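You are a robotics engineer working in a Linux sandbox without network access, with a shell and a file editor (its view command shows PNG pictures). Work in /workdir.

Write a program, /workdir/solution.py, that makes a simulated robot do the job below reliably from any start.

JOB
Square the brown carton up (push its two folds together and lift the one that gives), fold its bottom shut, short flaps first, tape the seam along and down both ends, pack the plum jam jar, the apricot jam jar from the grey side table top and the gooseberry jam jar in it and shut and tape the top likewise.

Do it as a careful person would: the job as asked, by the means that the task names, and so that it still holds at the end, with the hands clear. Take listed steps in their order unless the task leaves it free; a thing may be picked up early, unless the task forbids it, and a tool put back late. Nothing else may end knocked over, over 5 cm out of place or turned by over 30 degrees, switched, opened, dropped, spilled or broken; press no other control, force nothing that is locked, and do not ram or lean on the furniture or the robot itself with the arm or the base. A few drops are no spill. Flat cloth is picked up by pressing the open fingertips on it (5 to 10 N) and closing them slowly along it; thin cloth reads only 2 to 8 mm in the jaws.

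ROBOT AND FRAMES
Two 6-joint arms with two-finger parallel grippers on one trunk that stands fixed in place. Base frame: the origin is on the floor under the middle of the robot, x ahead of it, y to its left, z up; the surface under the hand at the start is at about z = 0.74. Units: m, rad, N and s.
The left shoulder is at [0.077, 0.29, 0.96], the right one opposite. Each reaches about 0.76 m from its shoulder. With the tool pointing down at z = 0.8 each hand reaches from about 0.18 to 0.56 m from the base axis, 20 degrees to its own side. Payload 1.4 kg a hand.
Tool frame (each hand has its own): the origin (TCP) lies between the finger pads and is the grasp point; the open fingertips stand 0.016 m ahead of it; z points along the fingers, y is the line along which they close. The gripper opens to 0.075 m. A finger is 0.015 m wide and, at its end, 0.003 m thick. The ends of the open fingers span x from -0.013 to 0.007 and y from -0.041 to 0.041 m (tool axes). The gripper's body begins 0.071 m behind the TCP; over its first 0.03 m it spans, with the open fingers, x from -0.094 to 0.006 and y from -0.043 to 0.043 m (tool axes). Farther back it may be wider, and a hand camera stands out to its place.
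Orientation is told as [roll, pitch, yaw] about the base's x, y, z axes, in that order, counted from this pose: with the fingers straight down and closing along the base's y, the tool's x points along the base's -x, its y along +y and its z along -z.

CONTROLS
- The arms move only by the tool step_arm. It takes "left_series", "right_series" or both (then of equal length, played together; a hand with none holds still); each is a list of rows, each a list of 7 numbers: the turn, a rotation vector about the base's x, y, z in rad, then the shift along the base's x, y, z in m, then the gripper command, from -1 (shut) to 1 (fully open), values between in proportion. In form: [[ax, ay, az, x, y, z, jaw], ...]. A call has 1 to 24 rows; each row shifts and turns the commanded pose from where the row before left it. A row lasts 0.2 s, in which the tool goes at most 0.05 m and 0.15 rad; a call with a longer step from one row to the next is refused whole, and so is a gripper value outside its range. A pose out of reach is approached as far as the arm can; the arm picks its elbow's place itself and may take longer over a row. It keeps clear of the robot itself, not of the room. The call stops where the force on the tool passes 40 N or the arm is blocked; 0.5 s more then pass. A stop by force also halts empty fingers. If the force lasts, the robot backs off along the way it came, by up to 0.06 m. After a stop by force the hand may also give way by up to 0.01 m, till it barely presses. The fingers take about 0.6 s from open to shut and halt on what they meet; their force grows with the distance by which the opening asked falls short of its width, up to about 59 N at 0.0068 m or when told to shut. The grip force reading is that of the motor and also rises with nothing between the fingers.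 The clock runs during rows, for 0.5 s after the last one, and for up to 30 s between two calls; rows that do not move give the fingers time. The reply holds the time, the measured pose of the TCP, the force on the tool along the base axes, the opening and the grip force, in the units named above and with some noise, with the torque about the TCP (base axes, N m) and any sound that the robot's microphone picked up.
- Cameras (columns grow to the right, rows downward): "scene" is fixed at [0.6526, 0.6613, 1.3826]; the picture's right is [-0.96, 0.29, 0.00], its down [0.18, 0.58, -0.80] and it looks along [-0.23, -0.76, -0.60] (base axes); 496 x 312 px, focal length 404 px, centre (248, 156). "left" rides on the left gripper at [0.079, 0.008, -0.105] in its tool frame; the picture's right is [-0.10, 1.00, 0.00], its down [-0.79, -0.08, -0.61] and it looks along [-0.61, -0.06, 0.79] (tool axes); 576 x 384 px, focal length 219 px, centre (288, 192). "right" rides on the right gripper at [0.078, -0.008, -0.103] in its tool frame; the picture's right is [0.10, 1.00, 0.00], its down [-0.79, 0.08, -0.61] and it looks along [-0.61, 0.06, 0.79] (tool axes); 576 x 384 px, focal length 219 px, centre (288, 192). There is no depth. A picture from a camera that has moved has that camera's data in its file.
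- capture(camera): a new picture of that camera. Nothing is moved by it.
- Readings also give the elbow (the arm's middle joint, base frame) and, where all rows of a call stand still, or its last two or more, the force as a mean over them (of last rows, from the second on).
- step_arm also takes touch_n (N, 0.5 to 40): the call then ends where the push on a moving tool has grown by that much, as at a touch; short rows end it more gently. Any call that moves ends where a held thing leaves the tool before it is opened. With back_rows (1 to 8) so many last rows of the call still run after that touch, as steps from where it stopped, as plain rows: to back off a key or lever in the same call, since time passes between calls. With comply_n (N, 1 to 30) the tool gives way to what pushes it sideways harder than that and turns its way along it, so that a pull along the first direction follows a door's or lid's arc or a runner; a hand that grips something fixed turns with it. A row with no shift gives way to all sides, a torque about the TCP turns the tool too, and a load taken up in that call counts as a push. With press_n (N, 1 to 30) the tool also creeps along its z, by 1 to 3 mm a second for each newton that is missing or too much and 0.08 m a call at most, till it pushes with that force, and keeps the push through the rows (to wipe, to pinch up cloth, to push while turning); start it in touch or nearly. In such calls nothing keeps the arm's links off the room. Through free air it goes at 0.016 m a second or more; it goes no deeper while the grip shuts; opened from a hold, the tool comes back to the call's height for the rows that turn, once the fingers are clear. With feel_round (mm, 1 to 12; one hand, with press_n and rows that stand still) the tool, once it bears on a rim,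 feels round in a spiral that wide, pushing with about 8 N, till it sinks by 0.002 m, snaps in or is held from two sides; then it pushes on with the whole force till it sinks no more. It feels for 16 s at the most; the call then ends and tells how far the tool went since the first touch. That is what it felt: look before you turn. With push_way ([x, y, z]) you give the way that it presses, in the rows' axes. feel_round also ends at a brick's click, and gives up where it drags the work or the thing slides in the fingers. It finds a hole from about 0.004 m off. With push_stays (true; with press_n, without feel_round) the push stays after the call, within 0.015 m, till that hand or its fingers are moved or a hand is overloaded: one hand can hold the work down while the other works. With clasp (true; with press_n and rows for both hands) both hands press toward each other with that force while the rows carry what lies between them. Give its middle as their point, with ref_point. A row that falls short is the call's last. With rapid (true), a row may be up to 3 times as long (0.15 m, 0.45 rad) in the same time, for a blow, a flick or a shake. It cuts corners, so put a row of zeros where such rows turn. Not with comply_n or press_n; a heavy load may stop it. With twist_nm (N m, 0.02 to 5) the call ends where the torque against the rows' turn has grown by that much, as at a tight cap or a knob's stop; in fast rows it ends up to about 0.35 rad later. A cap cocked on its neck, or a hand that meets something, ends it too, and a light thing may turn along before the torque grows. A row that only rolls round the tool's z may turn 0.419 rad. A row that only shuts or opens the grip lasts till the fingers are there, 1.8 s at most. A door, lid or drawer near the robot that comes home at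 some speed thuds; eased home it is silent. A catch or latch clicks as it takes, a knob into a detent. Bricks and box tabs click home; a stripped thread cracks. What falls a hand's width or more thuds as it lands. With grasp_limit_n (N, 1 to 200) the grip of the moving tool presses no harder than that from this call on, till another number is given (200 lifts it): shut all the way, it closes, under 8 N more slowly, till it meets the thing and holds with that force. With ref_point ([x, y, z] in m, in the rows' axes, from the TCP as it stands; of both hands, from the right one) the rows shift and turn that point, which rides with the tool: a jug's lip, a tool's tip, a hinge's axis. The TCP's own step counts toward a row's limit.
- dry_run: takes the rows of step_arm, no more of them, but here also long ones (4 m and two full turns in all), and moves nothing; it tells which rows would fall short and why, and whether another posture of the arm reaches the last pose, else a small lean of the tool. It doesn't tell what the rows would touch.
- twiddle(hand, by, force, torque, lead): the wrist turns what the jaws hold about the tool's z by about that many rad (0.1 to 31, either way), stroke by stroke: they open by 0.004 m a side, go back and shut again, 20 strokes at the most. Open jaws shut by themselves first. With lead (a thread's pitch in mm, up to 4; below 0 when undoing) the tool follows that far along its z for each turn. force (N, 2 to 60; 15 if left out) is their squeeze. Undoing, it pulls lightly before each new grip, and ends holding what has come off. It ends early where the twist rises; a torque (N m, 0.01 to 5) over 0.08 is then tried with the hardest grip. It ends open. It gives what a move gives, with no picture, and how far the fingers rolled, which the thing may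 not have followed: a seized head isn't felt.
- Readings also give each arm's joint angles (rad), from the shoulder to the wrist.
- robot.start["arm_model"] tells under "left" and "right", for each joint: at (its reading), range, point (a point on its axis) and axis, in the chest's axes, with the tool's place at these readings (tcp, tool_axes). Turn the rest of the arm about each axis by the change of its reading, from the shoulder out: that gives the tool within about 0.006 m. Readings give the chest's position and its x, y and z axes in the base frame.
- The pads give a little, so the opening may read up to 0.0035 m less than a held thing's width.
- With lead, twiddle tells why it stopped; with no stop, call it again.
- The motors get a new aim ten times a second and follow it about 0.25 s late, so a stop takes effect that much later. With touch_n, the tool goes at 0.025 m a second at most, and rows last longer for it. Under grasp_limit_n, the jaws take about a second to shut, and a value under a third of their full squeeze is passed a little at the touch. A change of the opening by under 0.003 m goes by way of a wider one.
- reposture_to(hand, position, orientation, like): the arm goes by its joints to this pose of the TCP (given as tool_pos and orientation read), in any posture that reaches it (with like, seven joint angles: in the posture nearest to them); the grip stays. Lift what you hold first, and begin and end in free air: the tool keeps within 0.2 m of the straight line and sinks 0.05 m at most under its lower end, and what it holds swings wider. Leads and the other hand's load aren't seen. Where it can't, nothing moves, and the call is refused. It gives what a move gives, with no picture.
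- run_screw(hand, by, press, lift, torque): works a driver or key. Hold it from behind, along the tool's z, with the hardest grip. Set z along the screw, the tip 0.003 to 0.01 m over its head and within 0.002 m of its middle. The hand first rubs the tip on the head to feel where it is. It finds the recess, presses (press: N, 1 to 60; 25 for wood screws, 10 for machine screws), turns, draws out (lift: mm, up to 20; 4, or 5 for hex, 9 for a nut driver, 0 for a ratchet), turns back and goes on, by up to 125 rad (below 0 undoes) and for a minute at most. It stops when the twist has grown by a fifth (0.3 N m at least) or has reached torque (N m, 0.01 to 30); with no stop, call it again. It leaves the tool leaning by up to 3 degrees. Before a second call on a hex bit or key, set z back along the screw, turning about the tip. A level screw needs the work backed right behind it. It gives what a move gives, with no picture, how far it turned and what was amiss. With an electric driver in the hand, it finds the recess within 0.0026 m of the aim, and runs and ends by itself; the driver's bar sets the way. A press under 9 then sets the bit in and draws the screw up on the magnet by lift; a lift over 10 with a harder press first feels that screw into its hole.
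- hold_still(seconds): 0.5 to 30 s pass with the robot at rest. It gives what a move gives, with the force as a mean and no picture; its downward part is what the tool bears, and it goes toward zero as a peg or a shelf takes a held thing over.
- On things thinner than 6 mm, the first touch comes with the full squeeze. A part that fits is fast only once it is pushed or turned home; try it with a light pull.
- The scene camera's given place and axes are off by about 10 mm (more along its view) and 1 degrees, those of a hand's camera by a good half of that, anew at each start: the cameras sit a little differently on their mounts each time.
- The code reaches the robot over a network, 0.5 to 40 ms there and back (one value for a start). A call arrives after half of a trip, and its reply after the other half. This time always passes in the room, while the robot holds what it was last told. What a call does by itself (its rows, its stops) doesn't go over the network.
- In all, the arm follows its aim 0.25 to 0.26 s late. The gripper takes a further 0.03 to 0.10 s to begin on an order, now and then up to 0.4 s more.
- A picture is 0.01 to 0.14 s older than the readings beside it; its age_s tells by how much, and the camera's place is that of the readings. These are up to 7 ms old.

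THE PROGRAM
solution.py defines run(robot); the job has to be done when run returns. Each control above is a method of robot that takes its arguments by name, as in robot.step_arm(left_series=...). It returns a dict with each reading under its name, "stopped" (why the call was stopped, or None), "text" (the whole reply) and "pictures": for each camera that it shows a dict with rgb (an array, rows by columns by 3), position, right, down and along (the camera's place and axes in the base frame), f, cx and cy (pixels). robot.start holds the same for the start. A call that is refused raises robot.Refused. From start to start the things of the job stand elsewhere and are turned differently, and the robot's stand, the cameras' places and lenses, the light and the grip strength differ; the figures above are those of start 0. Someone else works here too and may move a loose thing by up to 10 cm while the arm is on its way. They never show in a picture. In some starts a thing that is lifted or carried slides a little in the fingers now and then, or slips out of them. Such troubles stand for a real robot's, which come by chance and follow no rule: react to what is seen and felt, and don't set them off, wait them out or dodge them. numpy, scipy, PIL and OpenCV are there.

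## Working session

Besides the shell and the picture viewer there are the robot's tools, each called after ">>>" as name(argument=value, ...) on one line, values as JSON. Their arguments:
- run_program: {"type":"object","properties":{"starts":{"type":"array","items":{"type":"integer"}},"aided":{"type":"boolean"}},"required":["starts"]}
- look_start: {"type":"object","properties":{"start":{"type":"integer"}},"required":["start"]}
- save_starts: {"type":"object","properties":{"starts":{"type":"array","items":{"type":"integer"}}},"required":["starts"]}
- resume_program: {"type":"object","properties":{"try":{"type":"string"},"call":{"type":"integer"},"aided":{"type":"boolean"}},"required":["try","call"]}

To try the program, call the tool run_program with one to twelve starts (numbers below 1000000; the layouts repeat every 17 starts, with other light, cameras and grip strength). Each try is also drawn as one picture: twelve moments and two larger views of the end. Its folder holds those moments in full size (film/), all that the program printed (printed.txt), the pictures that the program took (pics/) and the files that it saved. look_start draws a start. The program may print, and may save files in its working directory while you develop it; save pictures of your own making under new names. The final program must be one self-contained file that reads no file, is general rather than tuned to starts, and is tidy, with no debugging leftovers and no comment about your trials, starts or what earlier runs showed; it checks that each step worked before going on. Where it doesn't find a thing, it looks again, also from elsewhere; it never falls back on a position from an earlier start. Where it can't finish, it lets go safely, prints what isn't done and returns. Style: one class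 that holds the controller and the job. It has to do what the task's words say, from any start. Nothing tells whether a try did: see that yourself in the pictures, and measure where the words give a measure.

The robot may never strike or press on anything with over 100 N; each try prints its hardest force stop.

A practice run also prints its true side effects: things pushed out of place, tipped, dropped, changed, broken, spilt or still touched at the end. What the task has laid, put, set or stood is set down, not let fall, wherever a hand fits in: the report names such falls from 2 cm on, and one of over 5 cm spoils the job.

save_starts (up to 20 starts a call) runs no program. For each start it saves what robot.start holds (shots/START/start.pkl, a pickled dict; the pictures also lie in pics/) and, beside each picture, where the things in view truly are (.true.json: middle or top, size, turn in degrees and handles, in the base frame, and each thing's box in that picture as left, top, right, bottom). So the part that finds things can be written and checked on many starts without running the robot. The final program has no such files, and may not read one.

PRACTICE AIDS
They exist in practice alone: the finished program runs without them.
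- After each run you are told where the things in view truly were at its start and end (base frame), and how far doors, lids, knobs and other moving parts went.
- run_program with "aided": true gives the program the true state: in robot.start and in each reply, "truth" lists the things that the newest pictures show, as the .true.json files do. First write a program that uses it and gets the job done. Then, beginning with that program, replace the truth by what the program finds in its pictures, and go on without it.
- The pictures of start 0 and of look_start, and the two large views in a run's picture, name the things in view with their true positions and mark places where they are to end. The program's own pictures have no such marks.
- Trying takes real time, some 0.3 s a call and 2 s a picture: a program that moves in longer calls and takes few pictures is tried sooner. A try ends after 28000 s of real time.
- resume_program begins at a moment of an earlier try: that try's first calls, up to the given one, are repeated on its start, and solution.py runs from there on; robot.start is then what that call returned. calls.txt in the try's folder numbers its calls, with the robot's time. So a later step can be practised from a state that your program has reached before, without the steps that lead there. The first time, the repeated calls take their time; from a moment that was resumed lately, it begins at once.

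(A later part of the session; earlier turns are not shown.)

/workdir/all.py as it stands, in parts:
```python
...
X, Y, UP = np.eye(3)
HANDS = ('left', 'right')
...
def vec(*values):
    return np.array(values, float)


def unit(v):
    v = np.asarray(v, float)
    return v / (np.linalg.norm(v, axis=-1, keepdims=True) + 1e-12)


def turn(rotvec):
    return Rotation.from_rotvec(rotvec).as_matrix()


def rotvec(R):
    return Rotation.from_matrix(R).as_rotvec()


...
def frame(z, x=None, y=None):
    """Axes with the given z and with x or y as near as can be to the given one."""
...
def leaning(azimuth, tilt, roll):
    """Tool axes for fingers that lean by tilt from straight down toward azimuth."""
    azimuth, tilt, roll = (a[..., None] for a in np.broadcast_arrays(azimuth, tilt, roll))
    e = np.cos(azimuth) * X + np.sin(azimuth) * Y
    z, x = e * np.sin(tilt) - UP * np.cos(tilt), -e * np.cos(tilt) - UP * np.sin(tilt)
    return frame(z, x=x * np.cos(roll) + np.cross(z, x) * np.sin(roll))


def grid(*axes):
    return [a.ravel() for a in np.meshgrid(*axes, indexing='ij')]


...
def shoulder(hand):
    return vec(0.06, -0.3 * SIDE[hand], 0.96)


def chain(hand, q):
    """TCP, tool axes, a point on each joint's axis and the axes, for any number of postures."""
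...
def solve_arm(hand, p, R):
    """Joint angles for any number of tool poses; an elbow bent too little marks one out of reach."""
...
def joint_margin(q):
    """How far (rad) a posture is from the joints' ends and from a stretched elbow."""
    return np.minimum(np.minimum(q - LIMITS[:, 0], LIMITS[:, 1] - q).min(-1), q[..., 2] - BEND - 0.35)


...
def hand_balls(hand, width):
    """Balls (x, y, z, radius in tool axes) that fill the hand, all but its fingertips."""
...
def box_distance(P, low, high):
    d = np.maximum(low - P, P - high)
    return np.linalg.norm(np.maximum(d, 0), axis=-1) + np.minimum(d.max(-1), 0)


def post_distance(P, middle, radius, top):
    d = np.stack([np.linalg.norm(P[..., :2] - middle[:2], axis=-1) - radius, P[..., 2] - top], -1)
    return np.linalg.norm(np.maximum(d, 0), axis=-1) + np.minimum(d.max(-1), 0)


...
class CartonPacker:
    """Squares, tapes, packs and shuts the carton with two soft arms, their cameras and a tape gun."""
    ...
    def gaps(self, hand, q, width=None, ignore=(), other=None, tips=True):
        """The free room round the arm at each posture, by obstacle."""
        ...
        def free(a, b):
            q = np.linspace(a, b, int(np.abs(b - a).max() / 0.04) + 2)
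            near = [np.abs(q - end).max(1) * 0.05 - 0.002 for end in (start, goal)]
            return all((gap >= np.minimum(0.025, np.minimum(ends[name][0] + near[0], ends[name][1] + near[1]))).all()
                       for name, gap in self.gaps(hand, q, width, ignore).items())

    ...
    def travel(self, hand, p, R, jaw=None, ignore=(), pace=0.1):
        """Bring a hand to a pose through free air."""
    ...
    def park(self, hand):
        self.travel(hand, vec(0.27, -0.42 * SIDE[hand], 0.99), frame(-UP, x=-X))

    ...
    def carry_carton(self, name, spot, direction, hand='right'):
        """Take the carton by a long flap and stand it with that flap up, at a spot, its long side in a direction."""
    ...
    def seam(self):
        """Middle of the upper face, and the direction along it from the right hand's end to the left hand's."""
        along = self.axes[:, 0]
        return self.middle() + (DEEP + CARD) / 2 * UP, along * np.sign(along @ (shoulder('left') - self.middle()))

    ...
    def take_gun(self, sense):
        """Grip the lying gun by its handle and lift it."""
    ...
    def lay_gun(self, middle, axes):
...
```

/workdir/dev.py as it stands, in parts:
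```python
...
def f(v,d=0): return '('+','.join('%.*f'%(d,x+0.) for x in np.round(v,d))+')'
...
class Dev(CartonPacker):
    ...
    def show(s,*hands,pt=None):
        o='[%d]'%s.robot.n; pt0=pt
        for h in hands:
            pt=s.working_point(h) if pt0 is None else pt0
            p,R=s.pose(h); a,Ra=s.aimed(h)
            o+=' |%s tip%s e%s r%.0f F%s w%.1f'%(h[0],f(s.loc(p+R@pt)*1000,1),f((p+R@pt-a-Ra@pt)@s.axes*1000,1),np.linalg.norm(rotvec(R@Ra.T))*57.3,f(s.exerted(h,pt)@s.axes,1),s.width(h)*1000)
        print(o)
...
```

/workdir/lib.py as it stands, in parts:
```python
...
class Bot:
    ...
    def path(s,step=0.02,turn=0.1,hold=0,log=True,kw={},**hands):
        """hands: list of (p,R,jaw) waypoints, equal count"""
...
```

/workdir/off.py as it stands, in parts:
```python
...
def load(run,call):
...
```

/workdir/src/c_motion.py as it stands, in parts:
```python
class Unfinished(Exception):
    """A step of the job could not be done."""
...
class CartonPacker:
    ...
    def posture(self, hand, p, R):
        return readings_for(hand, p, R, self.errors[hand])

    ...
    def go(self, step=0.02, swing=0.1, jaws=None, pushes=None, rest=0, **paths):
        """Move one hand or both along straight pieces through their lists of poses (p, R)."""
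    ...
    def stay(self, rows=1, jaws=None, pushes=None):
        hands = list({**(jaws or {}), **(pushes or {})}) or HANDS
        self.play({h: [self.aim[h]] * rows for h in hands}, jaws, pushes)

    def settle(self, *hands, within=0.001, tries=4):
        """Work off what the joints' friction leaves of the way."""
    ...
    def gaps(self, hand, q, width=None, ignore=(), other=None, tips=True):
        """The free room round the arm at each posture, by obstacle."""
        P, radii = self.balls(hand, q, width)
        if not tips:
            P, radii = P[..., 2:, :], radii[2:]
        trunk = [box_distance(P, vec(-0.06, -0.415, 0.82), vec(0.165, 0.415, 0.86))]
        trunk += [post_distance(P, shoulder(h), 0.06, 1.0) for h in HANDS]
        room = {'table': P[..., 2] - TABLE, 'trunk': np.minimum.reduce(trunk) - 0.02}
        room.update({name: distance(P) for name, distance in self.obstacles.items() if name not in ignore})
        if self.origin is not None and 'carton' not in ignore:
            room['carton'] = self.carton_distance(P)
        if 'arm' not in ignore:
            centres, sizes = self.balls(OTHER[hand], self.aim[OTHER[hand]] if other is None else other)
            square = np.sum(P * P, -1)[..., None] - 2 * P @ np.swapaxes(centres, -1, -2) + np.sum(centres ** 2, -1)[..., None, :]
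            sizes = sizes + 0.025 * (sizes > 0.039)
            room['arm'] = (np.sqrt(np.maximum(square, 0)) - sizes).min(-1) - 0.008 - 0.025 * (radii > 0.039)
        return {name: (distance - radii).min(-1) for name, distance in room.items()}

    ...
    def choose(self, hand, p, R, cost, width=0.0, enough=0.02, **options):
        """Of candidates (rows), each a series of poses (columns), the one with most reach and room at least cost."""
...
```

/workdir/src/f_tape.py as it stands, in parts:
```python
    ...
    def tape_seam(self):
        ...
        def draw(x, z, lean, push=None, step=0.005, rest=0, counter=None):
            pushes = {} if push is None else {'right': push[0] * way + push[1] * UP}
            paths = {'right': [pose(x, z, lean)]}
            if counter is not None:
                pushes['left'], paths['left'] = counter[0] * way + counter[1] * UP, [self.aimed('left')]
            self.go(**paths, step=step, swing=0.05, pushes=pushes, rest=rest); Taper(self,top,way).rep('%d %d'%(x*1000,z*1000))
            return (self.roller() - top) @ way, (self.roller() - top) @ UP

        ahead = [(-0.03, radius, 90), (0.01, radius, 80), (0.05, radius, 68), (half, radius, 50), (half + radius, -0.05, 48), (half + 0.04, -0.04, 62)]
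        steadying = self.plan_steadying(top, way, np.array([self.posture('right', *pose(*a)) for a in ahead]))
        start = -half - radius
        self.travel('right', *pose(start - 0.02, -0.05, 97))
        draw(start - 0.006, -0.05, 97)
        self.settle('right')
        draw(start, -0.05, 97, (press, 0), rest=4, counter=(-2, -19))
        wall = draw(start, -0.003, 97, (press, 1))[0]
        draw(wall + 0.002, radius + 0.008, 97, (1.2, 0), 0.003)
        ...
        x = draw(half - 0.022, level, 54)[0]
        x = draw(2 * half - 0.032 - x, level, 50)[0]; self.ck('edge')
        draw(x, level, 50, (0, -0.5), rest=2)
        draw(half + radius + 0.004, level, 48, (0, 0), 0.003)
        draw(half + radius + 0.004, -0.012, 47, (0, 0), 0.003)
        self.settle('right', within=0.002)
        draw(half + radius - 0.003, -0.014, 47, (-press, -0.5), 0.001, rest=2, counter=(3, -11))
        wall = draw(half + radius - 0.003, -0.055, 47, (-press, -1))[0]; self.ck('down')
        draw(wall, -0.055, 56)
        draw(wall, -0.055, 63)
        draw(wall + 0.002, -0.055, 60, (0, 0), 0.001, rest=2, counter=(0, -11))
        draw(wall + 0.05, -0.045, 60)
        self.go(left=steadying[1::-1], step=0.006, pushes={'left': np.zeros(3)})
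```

View /workdir/v/m.png

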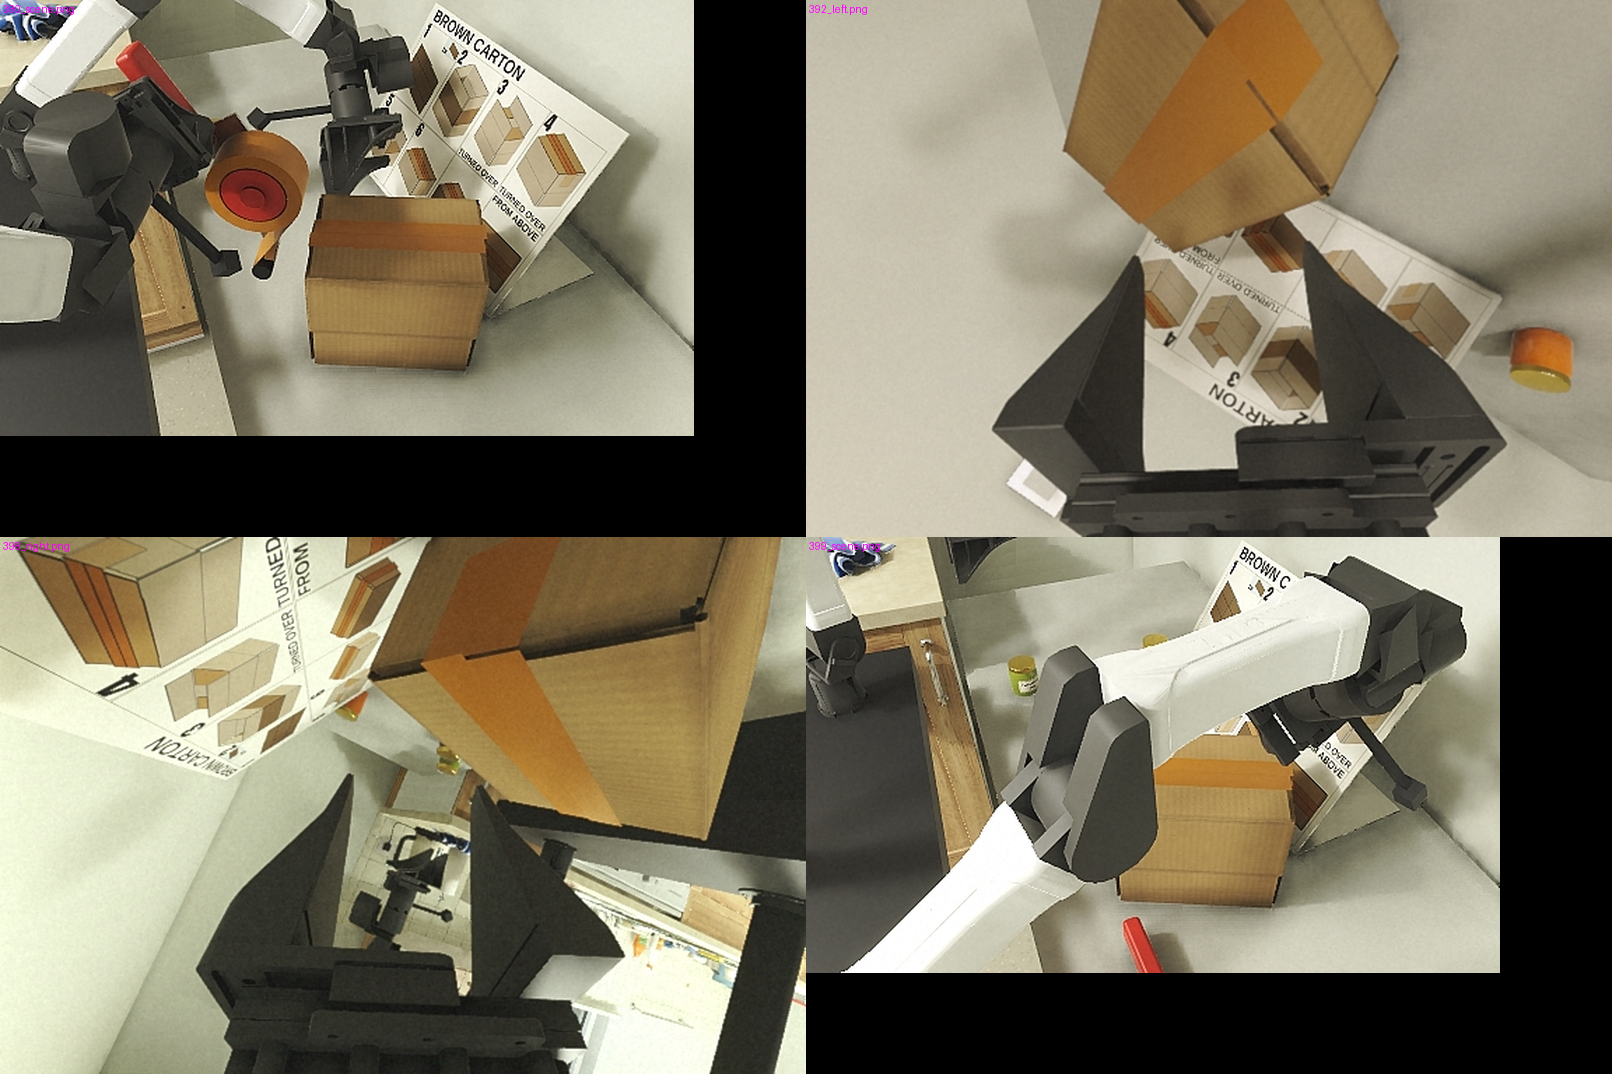

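```bash
cd /workdir; cat > solution.py <<'E'
import sys; sys.path.insert(0,'/workdir')
from dev import *
def run(robot):
    s=CartonPacker(robot); rng=np.random.default_rng(1); out=[]
    for h in HANDS: s.errors[h]=np.zeros(23)
    s.park('left'); s.travel('right',vec(0.4,-0.3,0.95),frame(-UP,x=-X))
    h='right'; p0,R0=s.sent[h]; N=200000
    R=leaning(rng.uniform(-np.pi,np.pi,N),rng.uniform(0,1.6,N),rng.uniform(-np.pi,np.pi,N))
    P=np.stack([rng.uniform(-0.05,0.4,N),rng.uniform(-0.65,0.1,N),rng.uniform(0.76,0.92,N)],1)
    q=solve_arm(h,P,R); ok=np.nonzero(joint_margin(q)>0.05)[0][:20000]; P,R,q=P[ok],R[ok],q[ok]
    g=s.gaps(h,q,0.075,ignore=['arm']); ok=np.nonzero((g['trunk']>-0.035)&(g['trunk']<0.03)&(g['table']>0))[0]; n=0
    for i in ok:
        away=unit(np.r_[(P[i]-vec(0.06,max(P[i][1],-0.3),0))[:2],0])*0.08
        t=np.linspace(0,1,12)[:,None]
        a=solve_arm(h,p0+t*(P[i]+away-p0),turn(t*rotvec(R[i]@R0.T))@R0); b=solve_arm(h,P[i]+away*(1-t),np.repeat(R[i][None],12,0))
        if min(joint_margin(a).min(),joint_margin(b).min())<0.03 or s.gaps(h,a,0.075,ignore=['arm'])['trunk'].min()<0.04: continue
        rows=[[*map(float,np.r_[rotvec(R[i]@R0.T),P[i]+away-p0]),1.0]]+[[0,0,0,*map(float,-away/16),1.0]]*16
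        r=robot.dry_run(right_series=rows); out.append((P[i],R[i],away,r['text'])); n+=1
        if n>=260: break
    pickle.dump(out,open('/workdir/v/body.pkl','wb')); print(n,[o[3][:300] for o in out[:3]])
E
```

```text
(no output)
```

>>> run_program(starts=[0], aided=true)

```text
start 0: the program ran to its end; ended at 14 s after 262 calls; force stops 0; side effects: none; picture: runs/055_start0/film.png
truly, at the start (base frame, m): brown carton middle [0.425, -0.12, 0.742], turned -135.0 degrees; plum jam jar middle [0.693, 0.174, 0.771], turned -81.0 degrees; brown carton inside top [0.395, -0.09, 0.813], turned -135.0 degrees; apricot jam jar middle [0.568, 0.063, 0.771], turned 64.0 degrees; gooseberry jam jar middle [0.657, -0.061, 0.771], turned 150.0 degrees; brown carton back bottom flap middle [0.267, -0.159, 0.751], turned to 0.0 degrees (shut 90.0, open 0.0); brown carton back wall middle [0.326, -0.218, 0.751], turned to 178.0 degrees (shut 90.0, open 0.0); brown carton front bottom flap middle [0.366, -0.06, 0.742], turned to 0.0 degrees (shut 90.0, open 0.0); brown carton left bottom flap middle [0.39, -0.042, 0.748], turned to 0.0 degrees (shut 90.0, open 0.0); brown carton left wall middle [0.446, -0.099, 0.748], turned to 2.0 degrees (shut 90.0, open 0.0); brown carton back top flap middle [0.385, -0.278, 0.751], turned to 0.0 degrees (shut 90.0, open 0.0); brown carton front top flap middle [0.484, -0.179, 0.742], turned to 0.0 degrees (shut 90.0, open 0.0); brown carton left top flap middle [0.503, -0.155, 0.748], turned to 0.0 degrees (shut 90.0, open 0.0); red tape gun middle [0.247, -0.416, 0.769], turned -40.0 degrees; carton leaflet middle [0.632, -0.392, 0.873], turned -135.0 degrees
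truly, at the end (base frame, m): brown carton middle [0.425, -0.12, 0.742], turned -135.0 degrees; plum jam jar middle [0.693, 0.174, 0.771], turned -81.0 degrees; brown carton inside top [0.395, -0.09, 0.813], turned -135.0 degrees; apricot jam jar middle [0.568, 0.063, 0.771], turned 64.0 degrees; gooseberry jam jar middle [0.657, -0.061, 0.771], turned 150.0 degrees; brown carton back top flap middle [0.385, -0.278, 0.751], turned to 0.0 degrees (shut 90.0, open 0.0); brown carton back wall middle [0.326, -0.218, 0.751], turned to 178.0 degrees (shut 90.0, open 0.0); brown carton front top flap middle [0.484, -0.179, 0.742], turned to 0.0 degrees (shut 90.0, open 0.0); red tape gun middle [0.247, -0.416, 0.769], turned -40.0 degrees; brown carton left top flap middle [0.503, -0.155, 0.748], turned to 0.0 degrees (shut 90.0, open 0.0); carton leaflet middle [0.632, -0.392, 0.873], turned -135.0 degrees; brown carton back bottom flap middle [0.267, -0.159, 0.751], turned to 0.0 degrees (shut 90.0, open 0.0); brown carton left wall middle [0.446, -0.099, 0.748], turned to 2.0 degrees (shut 90.0, open 0.0); brown carton front bottom flap middle [0.366, -0.06, 0.742], turned to 0.0 degrees (shut 90.0, open 0.0); brown carton left bottom flap middle [0.39, -0.042, 0.748], turned to 0.0 degrees (shut 90.0, open 0.0); dish cloth middle [0.664, 0.565, 0.915], its own corners [[0.625, 0.57, 0.901], [0.625, 0.496, 0.903], [0.766, 0.521, 0.901], [0.633, 0.691, 0.901]], 39% lying open
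truly, parts that move: brown carton back bottom flap turns from 90 (shut) to 0 (open) degrees: 0 at the start, 0 to 0 on the way, 0 at the end; brown carton back wall turns from 90 (shut) to 0 (open) degrees: 178 at the start, 178 to 178 on the way, 178 at the end; brown carton front bottom flap turns from 90 (shut) to 0 (open) degrees: 0 at the start, 0 to 0 on the way, 0 at the end; brown carton left bottom flap turns from 90 (shut) to 0 (open) degrees: 0 at the start, 0 to 0 on the way, 0 at the end; brown carton left wall turns from 90 (shut) to 0 (open) degrees: 2 at the start, 2 to 2 on the way, 2 at the end; brown carton back top flap turns from 90 (shut) to 0 (open) degrees: 0 at the start, 0 to 0 on the way, 0 at the end; brown carton front top flap turns from 90 (shut) to 0 (open) degrees: 0 at the start, 0 to 0 on the way, 0 at the end; brown carton left top flap turns from 90 (shut) to 0 (open) degrees: 0 at the start, 0 to 0 on the way, 0 at the end
260 ['every row is in reach', 'every row is in reach', "right hand would fall short: row 16, 17 (row 16: the arm would meet the robot's body; short by 0.006 m and 0.0 rad; no clear posture reaches the last pose from here; it does with the tool turned by [-0.209, 0.157, -0.035] rad about the base axes)"]
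```

```bash
cd /workdir; cat > an7.py <<'E'
from off import *
import re
out=pickle.load(open('v/body.pkl','rb')); hit=[];free=[]
for p,R,away,t in out:
    m=re.search(r'row (\d+): the arm would meet the robot.s body',t)
    if m:
        k=int(m[1]); 
        if k>1: hit.append((p+away*(1-(k-1)/16),R)); free.append((p+away*(1-(k-2)/16),R))
        else: print('row1',f(p,2))
    elif 'every' in t: free.append((p,R))
    else: print(t[:150])
print(len(hit),len(free))
def balls(p,R):
    q=solve_arm('right',p,R); pts=chain('right',q)[2]; sh=np.vstack([[(-0.003,s*0.0395,0.007,0.009) for s in(-1,1)],hand_balls('right',0.075)])
    e,k,w=pts[2],pts[3],pts[4]
    return np.vstack([p+sh[:,:3]@R.T,e+np.linspace(0,1,6)[:,None]*(k-e),(k+w)/2]),np.r_[sh[:,3],[0.04]*6,0.045]
def gap(p,R):
    P,r=balls(p,R); a=box_distance(P,vec(-0.06,-0.415,0.82),vec(0.165,0.415,0.86))-r; b=post_distance(P,shoulder('right'),0.06,1.0)-r
    return a.min(),a.argmin(),P[a.argmin()],b.min(),b.argmin(),P[b.argmin()]
H=[gap(*x) for x in hit]; F=[gap(*x) for x in free]
print('hit beam gaps',np.sort([int(min(h[0],h[3])*1000) for h in H]))
print('free gaps',np.sort([int(min(h[0],h[3])*1000) for h in F])[:60])
for h in sorted(H,key=lambda h:-min(h[0],h[3]))[:14]: print(int(h[0]*1000),h[1],f(h[2],3),int(h[3]*1000),h[4],f(h[5],3))
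q=vec(1.74,-0.30,2.38,0.00,2.56,-0.51); p,R=chain('right',q)[:2]; print(p,gap(p,R))
E
python3 an7.py; sed -n 94,95p runs/052_start2/calls.txt
```

```text
24 260
hit beam gaps [-9 -8 -7 -6 -5 -4 -2 -2 -2 -1 -1  0  0  0  1  1  2  4  6  7  8  8 11 13]
free gaps [-8 -5 -5 -4 -4 -4 -3 -2 -1 -1 -1  0  0  0  0  0  0  0  0  1  1  1  2  2  2  2  3  3  3  3  4  4  4  5  5  5  5  6  6  6  6  6  6  7  7  7  7  7  7  8  8  9 10 10 10 10
 10 11 11 11]
13 9 (0.156,-0.441,0.865) 70 34 (0.135,-0.426,1.069)
11 13 (0.175,-0.428,0.845) 88 19 (0.161,-0.426,0.911)
8 19 (0.166,-0.435,0.870) 43 27 (0.079,-0.422,0.924)
8 6 (0.181,-0.401,0.866) 69 9 (0.181,-0.376,0.906)
25 0 (0.152,-0.293,0.895) 7 10 (0.134,-0.330,0.988)
6 27 (0.192,-0.390,0.853) 23 34 (0.157,-0.302,1.051)
4 1 (0.172,-0.426,0.854) 69 19 (0.146,-0.414,0.943)
2 27 (0.187,-0.311,0.864) 46 34 (0.178,-0.246,1.052)
1 14 (0.174,0.016,0.848) 168 30 (0.148,-0.141,1.169)
1 27 (0.183,0.044,0.872) 77 34 (0.142,-0.144,1.020)
57 0 (0.225,-0.368,0.887) 0 27 (0.140,-0.306,0.982)
0 1 (0.171,-0.422,0.847) 58 27 (0.093,-0.435,0.970)
0 0 (0.174,-0.184,0.822) 36 11 (0.168,-0.281,0.898)
-1 1 (0.173,-0.400,0.823) 58 19 (0.177,-0.360,0.907)
[0.1589 0.0162 1.0398] (np.float64(0.13975978416419954), np.int64(1), array([0.1416, 0.035 , 1.0088]), np.float64(0.12399339996257557), np.int64(27), array([ 0.1173, -0.1074,  1.0294]))
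94 217.3 s step_arm
```

```bash
cd /workdir; cat > an8.py <<'E'
from off import *
s=load('036',80)
s.take_gun(-1); s.lay_gun(vec(0.36,-0.315,0.769),turn(-np.pi/2*UP))
old=s.play
def play(tr,*a,**k):
    if len(tr['right'])>15:
        for i,q in enumerate(tr['right'][:26]):
            if i>10: print(i+1,f(q,2),f(chain('right',q)[0],3),{n:int(g*1000) for n,g in s.gaps('right',q).items() if g<0.06})
        raise SystemExit
    old(tr,*a,**k)
s.play=play
s.carry_carton(('back','bottom'),vec(0.47,-0.08),np.radians(150))
E
python3 an8.py
```

```text
carry 0.49999999999999967 0.30000000000000004 1 0.0 -1.8382443461875226
12 (0.95,0.11,2.01,0.68,2.25,0.63) (0.321,-0.081,0.927) {}
13 (1.03,0.12,2.03,0.58,2.31,0.55) (0.316,-0.060,0.928) {'trunk': 54}
14 (1.10,0.13,2.06,0.49,2.37,0.48) (0.309,-0.040,0.929) {'trunk': 46, 'carton': 56}
15 (1.18,0.14,2.08,0.40,2.44,0.41) (0.299,-0.020,0.932) {'trunk': 40, 'carton': 42}
16 (1.26,0.15,2.11,0.31,2.50,0.33) (0.287,-0.002,0.935) {'trunk': 35, 'carton': 32}
17 (1.27,0.16,2.07,0.35,2.51,0.24) (0.286,-0.001,0.942) {'trunk': 48, 'carton': 36}
18 (1.28,0.17,2.04,0.39,2.51,0.15) (0.286,0.000,0.949) {'carton': 40}
19 (1.29,0.18,2.00,0.43,2.52,0.06) (0.285,0.002,0.956) {'carton': 45}
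20 (1.31,0.20,1.96,0.47,2.53,-0.03) (0.285,0.003,0.964) {'carton': 50}
21 (1.32,0.21,1.93,0.51,2.54,-0.12) (0.284,0.005,0.972) {'carton': 57}
22 (1.32,0.20,1.96,0.42,2.56,-0.15) (0.288,0.011,0.973) {'carton': 52}
23 (1.32,0.20,1.99,0.32,2.58,-0.19) (0.291,0.015,0.974) {'carton': 50}
24 (1.32,0.19,2.02,0.23,2.59,-0.22) (0.294,0.019,0.975) {'carton': 49}
25 (1.32,0.19,2.06,0.13,2.61,-0.26) (0.297,0.022,0.977) {'carton': 49}
26 (1.32,0.18,2.09,0.03,2.63,-0.29) (0.299,0.024,0.980) {'carton': 51}
```

```bash
cd /workdir; python3 - <<'E'
p='src/c_motion.py'; s=open(p).read()
s=s.replace("""        trunk = [box_distance(P, vec(-0.06, -0.415, 0.82), vec(0.165, 0.415, 0.86))]
""","""        trunk = [box_distance(P, vec(-0.06, -0.415, 0.82), vec(0.165, 0.415, 0.86)),
                 box_distance(P, vec(-0.2, -0.12, 0.8), vec(0.1, 0.12, 1.6))]
""")
s=s.replace("'trunk': np.minimum.reduce(trunk) - 0.02}","'trunk': np.minimum.reduce(trunk) - 0.015}")
open(p,'w').write(s)
p='src/f_tape.py'; s=open(p).read()
s=s.replace('''        draw(wall, -0.055, 56)
        draw(wall, -0.055, 63)
        draw(wall + 0.002, -0.055, 60, (0, 0), 0.001, rest=2, counter=(0, -11))
        draw(wall + 0.05, -0.045, 60)
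''','''        draw(wall, -0.055, 59)
        draw(wall + 0.006, -0.055, 59, (0, 0), 0.002, rest=2, counter=(0, -11))
        draw(wall + 0.04, -0.03, 59)
''').replace("(half + 0.04, -0.04, 62)]","(half + 0.045, -0.03, 59)]")
open(p,'w').write(s)
E
cat >> src/d_carton.py <<'E'

    def tip_over(self, slide=0.09):
        """Hold the carton by its end walls between the fingertips of both hands and roll it over its far edge."""
        top, way = self.seam()
        across, half = np.cross(way, UP), LONG / 2 + CARD
        edge = vec(*top[:2], TABLE) + (SHORT / 2 + CARD) * across
        angles = np.radians([0, 15, 30, 45, 60, 75, 91])
        slid = -slide * np.minimum(angles / np.radians(45), 1)[:, None] * across
        pivots = edge + slid + turn(angles[:, None] * way) @ (0.093 * UP - 0.122 * across)
        swept = np.column_stack([way, across, UP])
        self.obstacles['swept'] = lambda P: box_distance((P - edge) @ swept, vec(-half, -0.2, 0), vec(half, 0.17 - slide, 0.22))
        paths, other, toward = {}, None, {'left': -way, 'right': way}
        for hand in HANDS:
            R = leaning(*grid(np.arange(-np.pi, np.pi, 0.2), np.arange(0.4, 1.5, 0.15), np.arange(-np.pi, np.pi, np.pi / 6)))
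            R = R[R[:, :, 2] @ toward[hand] > 0.35]
            off = half + 0.008 * np.abs(R[:, None, :, 0] @ way) + np.r_[0.025, 0 * angles, 0.025]
            p = pivots[np.r_[0, :len(angles), -1]] - off[..., None] * toward[hand] - (R @ TIP)[:, None]
            i = self.choose(hand, p, R[:, None], np.abs(R[:, :, 2] @ toward[hand] - 0.7) + np.abs(R[:, :, 1] @ way), enough=0.008,
                            tips=False, ignore=['carton'] + ['arm'] * (other is None), other=other)
            if i is None:
                raise Unfinished('the end walls are out of reach')
            paths[hand] = [(place, R[i]) for place in p[i]]; print('tip',hand,f(R[i,:,2]@swept,2),f(R[i,:,1]@swept,2))
            other = self.posture(hand, p[i], R[i] + 0 * p[i][..., None])
        del self.obstacles['swept']
        for hand in HANDS:
            self.travel(hand, *paths[hand][0], jaw=-1.0)
        self.go(**{h: paths[h][1:2] for h in HANDS}, step=0.006)
        self.settle(*HANDS, within=0.003, tries=2)
        self.stay(4, pushes={h: 4.5 * toward[h] for h in HANDS}); self.show(*HANDS)
        self.go(**{h: paths[h][2:-1] for h in HANDS}, step=0.006, rest=1); self.show(*HANDS)
        self.stay(2, pushes={h: np.zeros(3) for h in HANDS})
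        self.go(**{h: paths[h][-1:] for h in HANDS}, step=0.008)
        M = turn(np.pi / 2 * way)
        self.origin, self.axes = edge - slide * across + M @ (self.origin - edge), M @ self.axes
E
python3 - <<'E'
import numpy as np
from scipy.spatial.transform import Rotation as R
way=np.array([0,1.,0]); print(np.cross(way,[0,0,1]), R.from_rotvec(way*0.3).apply([0,0,1]))
E
```

```text
[1. 0. 0.] [0.29552021 0.         0.95533649]
```

```bash
cd /workdir; ls; wc -l src/*.py; cat dev.py; cat off.py; cat t1.py; cat lay.py
```

```text
__pycache__
all.py
an1.py
an2.py
an3.py
an4.py
an5.py
an6.py
an7.py
an8.py
body.py
dev.py
lay.py
lib.py
log.txt
model.py
mont.py
off.py
pics
rd.py
runs
shots
solution.py
src
start0
t1.py
tips.py
v
viz.py
  197 src/a_geometry.py
  144 src/b_things.py
  401 src/c_motion.py
  134 src/d_carton.py
  181 src/e_flaps.py
  104 src/f_tape.py
 1161 total
import glob,pickle,os,sys,time,json
open('/workdir/all.py','w').write(''.join(open(_f).read() for _f in sorted(glob.glob('/workdir/src/*.py'))))
exec(compile(open('/workdir/all.py').read(),'/workdir/all.py','exec'))
LOG=open('log.txt','w',buffering=1)
np.set_printoptions(precision=4,suppress=True,linewidth=170)
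def f(v,d=0): return '('+','.join('%.*f'%(d,x+0.) for x in np.round(v,d))+')'
class Spy:
    def __init__(s,robot): s._r=robot; s.start=robot.start; s.Refused=robot.Refused; s.n=0; s.T={}; s.seen=[]; s.note(robot.start)
    def note(s,r):
        if r.get('truth'): s.seen=[t['name'].replace('brown carton ','') for t in r['truth']]; s.T.update(zip(s.seen,r['truth']))
    def __getattr__(s,k):
        def call(**kw):
            r=getattr(s._r,k)(**kw); s.n+=1; s.note(r)
            for l in r['text'].split('\n'):
                if 'out of reach' in l or 'sound' in l or 'heard' in l: print('   [%d] %s'%(s.n,l[:200]))
            if r.get('stopped'): print('   [%d] STOP %s'%(s.n,r['stopped'][:160]))
            return r
        return call
class Dev(CartonPacker):
    def __init__(s,robot):
        spy=Spy(robot); t=robot.start['t']
        if t>0:
            for fn in sorted(glob.glob('/workdir/runs/*/ck_*_%.1f.pkl'%t),reverse=True):
                d,n,T,rp=pickle.load(open(fn,'rb'))
                if np.abs(np.array(rp['right_tool_pos']+rp['left_tool_pos'])-(list(robot.start['right_tool_pos'])+list(robot.start['left_tool_pos']))).max()<0.0015: break
            else: raise RuntimeError('no checkpoint')
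            s.__dict__.update(d); s.robot=spy; spy.n=n; spy.T={**T,**spy.T}; s.reply=robot.start; s.obstacles={}; s.rebuild()
        else: super().__init__(spy)
    def send(s,goals):
        try: super().send(goals)
        except Unfinished:
            for h in goals: print('      gaps',h,{n:int(g*1000) for n,g in s.gaps(h,s.joints(h),other=s.joints(OTHER[h])).items() if g<0.05},f(s.joints(h),2))
            raise
    def choose(s,hand,p,R,cost,width=0.0,enough=0.02,**o):
        i=super().choose(hand,p,R,cost,width,enough,**o)
        if i is None:
            q=s.posture(hand,p,np.broadcast_to(R,p.shape+(3,))); m=joint_margin(q); ok=np.nonzero(m.min(1)>0.03)[0]
            print('  no choice',hand,'feasible per column',(m>0.03).sum(0),'all',len(ok),'of',len(m))
            if len(ok):
                ok=ok[::len(ok)//300+1]; g=s.gaps(hand,q[ok],width=width,**o); k=np.minimum.reduce(list(g.values())).min(1).argmax()
                print('   best room',{n:f(x[k]*1000) for n,x in g.items() if x[k].min()<0.005})
            else:
                k=m.min(1).argmax(); print('   best',f(m[k],2),f(q[k,m[k].argmin()],2))
        return i
    def rebuild(s): s.truth_obstacles()
    def ck(s,name):
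        s.stay(1)
        d={k:v for k,v in s.__dict__.items() if k not in ('robot','reply','obstacles')}
        pickle.dump((d,s.robot.n,s.robot.T,{k:list(s.reply[k]) for k in ('right_tool_pos','left_tool_pos')}),open('ck_%d_%.1f.pkl'%(s.robot.n,s.reply['t']),'wb')); print('CK',name,'call',s.robot.n)
    def truth_obstacles(s):
        T=s.robot.T
        for n,t in T.items():
            if 'jar' in n: s.obstacles[n]=lambda P,c=np.array(t['centre']):post_distance(P,c,0.026,c[2]+0.031)
        if not any(s.held.values()):
            if 'red tape gun' in s.robot.seen or ('red tape gun' in T and getattr(s,'gun',None) is None): s.note_gun(*s.truth_gun())
            elif getattr(s,'gun',None) is not None: s.note_gun(*s.gun)
        if 'carton leaflet' in T:
            t=T['carton leaflet']
            def leaf(P,c=vec(*t['centre'][:2],.74),M=turn(UP*np.radians(t['yaw']))):
                Q=(P-c)@M; return np.maximum.reduce([np.abs(Q[...,0])-0.21,Q[...,2]-0.265,-(Q[...,1]+0.0965)*0.855+Q[...,2]*0.519])
            s.obstacles['leaflet']=leaf
    def truth_flat(s):
        t=s.robot.T['inside']; u=heading(np.radians(t['yaw']+180)); v=np.cross(u,UP)
        return vec(*t['top'][:2],.74)+0.042*v,np.column_stack([u,v,UP])
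    def loc(s,p): return (p-s.origin)@s.axes
    def show(s,*hands,pt=None):
        o='[%d]'%s.robot.n; pt0=pt
        for h in hands:
            pt=s.working_point(h) if pt0 is None else pt0
            p,R=s.pose(h); a,Ra=s.aimed(h)
            o+=' |%s tip%s e%s r%.0f F%s w%.1f'%(h[0],f(s.loc(p+R@pt)*1000,1),f((p+R@pt-a-Ra@pt)@s.axes*1000,1),np.linalg.norm(rotvec(R@Ra.T))*57.3,f(s.exerted(h,pt)@s.axes,1),s.width(h)*1000)
        print(o)
    def state(s):
        T=s.robot.T; o=' '.join('%s%s:%d'%(n[0],n.split()[1][0],T[n]['now']) for n in sorted(s.robot.seen) if 'now' in T[n] and abs(T[n]['now'])>1.5 and not n.startswith(('back wall','right wall')))
        t=T.get('brown carton',{}); print('    ',o,'| F',f((s.loc(s.cal(t.get('centre',(0,0,0))))-(0,0,0.002))*1000),t.get('yaw'),t.get('tilt'),'' if 'brown carton' in s.robot.seen else 'old')
    def begin(s):
        s.truth_obstacles(); s.origin,s.axes=s.truth_flat(); t0=time.time(); views=[]
        s.obstacles['air']=lambda P:P[...,2]-0.8
        s.park('left')
        for h in ('right','left'):
            views+=s.survey(h,8); s.park(h)
        del s.obstacles['air']; t1=time.time(); o,a=s.truth_flat()
        n=s.calibrate(views); print('calib',f(n),'time %.0f %.0f'%(t1-t0,time.time()-t1),'shift',f((s.origin-o)*1000,1),f(rotvec(s.axes@a.T)*1000))
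        for h in HANDS: print(h,f(s.errors[h]*1000))
        s.gauge=(s.axes@a.T,s.origin-s.axes@a.T@o)
    def cal(s,p): return s.gauge[0]@np.array(p,float)+s.gauge[1]
    def truth_carton(s):
        """Carton pose, opening and flaps from the newest true state."""
        T=s.robot.T; names=[n for n in s.robot.seen if n.endswith(('flap','wall')) or n=='brown carton']
        key=lambda n:'front' if n=='brown carton' else n.split()[0] if n.endswith('wall') else tuple(n.split()[:2])
        for n in names:
            if n.endswith('flap'): s.flaps[key(n)]=np.radians(T[n]['now'])
            if n.endswith('wall'): s.opening=np.radians(180-T[n]['now'] if 'back' in n else T[n]['now'])
        P=carton_panels(s.opening,s.flaps); a=[];b=[]
        for n in names:
            o,A,lo,hi=P[key(n)]; a.append(o+A@(lo+hi)/2); b.append(s.cal(T[n]['centre']))
        a,b=np.array(a),np.array(b); U,S,V=np.linalg.svd((b-b.mean(0)).T@(a-a.mean(0))); M=U@np.diag([1,1,-np.linalg.det(U@V)])@V
        o=b.mean(0)-M@a.mean(0); print('     truth',len(a),'res %.1f'%(np.abs(a@M.T+o-b).max()*1000),'moved',f((o-s.origin)*1000),f(rotvec(M@s.axes.T)*57.3,1),'open %.1f'%np.degrees(s.opening),' '.join('%s%s:%d'%(k[0][0],k[1][0],np.degrees(x)) for k,x in s.flaps.items() if abs(x)>0.03))
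        s.origin,s.axes=o,M
    def truth_gun(s):
        t=s.robot.T['red tape gun']; g=getattr(s,'gauge',(np.eye(3),0)); return g[0]@vec(*t['centre'])+g[1],g[0]@turn(UP*np.radians(t['yaw']))
    def gunstate(s):
        t=s.robot.T['red tape gun']; print('     gun',f(np.array(t['centre'])*1000),t['yaw'],t['tilt'],t.get('handles'),'' if 'red tape gun' in s.robot.seen else 'old')
    def give(s,h):
        return (solve_arm(h,*s.sent[h])-s.joints(h))
    def peek(s,h,target,want,dist=(0.16,0.26)):
        P,R,q=s.viewpoints(h,target,dist,count=30000,steep=-0.1)
        d=unit(P+R@s.mount[h][0]-target); i=(d@unit(want)).argmax(); print('peek from',f(d[i],2))
        s.travel(h,P[i],R[i]); return s.look(h)
class Taper:
    def __init__(t,s,*a): t.s=s; t.top,t.way=a or s.seam(); t.B=np.column_stack([t.way,np.cross(UP,t.way),UP]); t.a=1.68
    def rep(t,tag):
        s=t.s; p,R=s.pose('right'); q=p+R@s.held['right']['point']-t.top; F=s.exerted('right'); pl,Rl=s.pose('left'); X=R@s.held['right']['axes'][:,0]@t.B
        print('[%d]'%s.robot.n,tag,'roller',f(q@t.B*1000,1),'a %.0f'%np.degrees(np.arctan2(-X[2],-X[0])),'F',f(F@t.B,1),'left',f((pl+Rl@TIP-t.top)@t.B*1000),f(s.exerted('left')@t.B,1))
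    def to(t,x,z,F=None,step=0.005,a=None,rest=0):
        s=t.s; t.a=t.a if a is None else np.radians(a)
        s.go(right=[s.gun_pose(t.top+x*t.way+z*UP,t.way,t.a)],step=step,swing=0.05,pushes=None if F is None else {'right':F[0]*t.way+F[1]*UP},rest=rest); t.rep('%d %d'%(x*1000,z*1000))
from dev import *
class Mock:
    """Ideal kinematic robot."""
    class Refused(Exception): pass
    def __init__(s,start):
        s.start=start; s.r={k:v for k,v in start.items() if k not in ('truth',)}; s.r.update(text='',stopped=None); s.log=[]
        s.P={h:(np.array(start[h+'_tool_pos'],float),Rotation.from_euler('xyz',start[h+'_orientation']).as_matrix()@np.diag([-1.,1,-1])) for h in HANDS}
    def step_arm(s,**k):
        s.r=dict(s.r)
        for h in HANDS:
            rows=k.get(h+'_series',[])
            for row in rows:
                p,R=s.P[h]; s.P[h]=(p+row[3:6],turn(np.array(row[:3]))@R); s.r[h+'_width']=(row[6]+1)*0.0375
            if rows: n=len(rows)
            s.r[h+'_tool_pos']=s.P[h][0]; s.r[h+'_orientation']=Rotation.from_matrix(s.P[h][1]@np.diag([-1.,1,-1])).as_euler('xyz')
        s.r['t']+=0.2*n+0.5
        return s.r
    def hold_still(s,seconds): s.r['t']+=seconds; return s.r
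def load(run,call):
    fn=glob.glob('/workdir/runs/%s*/ck_%d_*.pkl'%(run,call))[0]
    d,n,T,rp=pickle.load(open(fn,'rb'))
    s=Dev.__new__(Dev); s.__dict__.update(d); st={'t':float(fn.split('_')[-1][:-4]),'text':''}
    for h in HANDS:
        p,R=s.sent[h]; st[h+'_tool_pos']=p; st[h+'_orientation']=Rotation.from_matrix(R@np.diag([-1.,1,-1])).as_euler('xyz'); st[h+'_width']=(s.jaw[h]+1)*0.0375
    s.robot=Spy(Mock(st)); s.robot.T=T; s.robot.n=n; s.reply=st; s.obstacles={}; s.rebuild()
    s.look=lambda *a:None; s.truth_carton=lambda:None; s.state=lambda:None; s.show=lambda *a,**k:None; s.ck=lambda n:None; s.settle=lambda *a,**k:None; s.gunstate=lambda:None; s.peek=lambda *a:None; Taper.rep=lambda *a:None
    return s
from off import *
import solution
solution.job(load(sys.argv[1],int(sys.argv[2])))
from model import *
import glob
def truth(s):
    T={}
    for c in ('left','right','scene'):
        for t in json.load(open(f'shots/{s}/pics/000_{c}.true.json'))['things']: T[t['name'].replace('brown carton ','')]=t
    return T
if __name__=='__main__':
  ims=[]
  for s in range(17):
    T=truth(s); im=np.full((330,360,3),255,np.uint8); S=260
    def px(p): return (int(190-p[1]*S),int(290-p[0]*S))
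    def rect(c,yaw,lo,hi,col,t=1):
        R=rot(UP,np.radians(yaw))[:2,:2]; cv2.polylines(im,[np.array([px(np.array(c[:2])+R@A(a,b)) for a,b in (lo,(hi[0],lo[1]),hi,(lo[0],hi[1]))])],True,col,t,cv2.LINE_AA)
    rect((0,0),0,(-0.06,-0.415),(0.165,0.415),(0,0,0))
    for y in (-.3,.3): cv2.circle(im,px((0.06,y)),int(0.5*S),(200,200,200),1); cv2.circle(im,px((0.06,y)),int(0.06*S),(0,0,0),1)
    t=T['inside']; a=t['yaw']+180; v=A(np.sin(np.radians(a)),-np.cos(np.radians(a))); F=A(*t['top'][:2])+0.042*v
    rect(F,a,(-0.24,-0.118),(0.1,0.118),(160,100,0)); rect(F,a,(-0.1,-0.048),(0.1,0.048),(160,100,0))
    if 'carton leaflet' in T:
        l=T['carton leaflet']; rect(l['centre'],l['yaw']+180,(-0.21,-0.0965),(0.21,0.0965),(0,0,255)); rect(l['centre'],l['yaw']+180,(-0.44,-0.12),(0.9,0.48),(0,160,0))
    if 'red tape gun' in T:
        g=T['red tape gun']; rect(g['centre'],g['yaw'],(-0.153,-0.029),(0,-0.007),(255,0,0)); rect(g['centre'],g['yaw'],(0.08,-0.062),(0.154,-0.02),(255,0,0)); cv2.circle(im,px(A(*g['centre'][:2])+rot(UP,np.radians(g['yaw']))[:2,:2]@A(0.035,0.007)),int(.055*S),(255,0,0),1)
    for n,col in (('plum',(128,0,128)),('apricot',(255,140,0)),('gooseberry',(0,160,0))):
        if n+' jam jar' in T: cv2.circle(im,px(T[n+' jam jar']['centre']),7,col,-1)
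    cv2.putText(im,str(s),(3,20),0,0.7,(0,0,0),2); ims.append(im)
    print(s,'F',f(F,3),'a',a,'gun',T.get('red tape gun',{}).get('centre'),T.get('red tape gun',{}).get('yaw'),'leaf',T.get('carton leaflet',{}).get('centre'),T.get('carton leaflet',{}).get('yaw'))
  save(ims,5)
```

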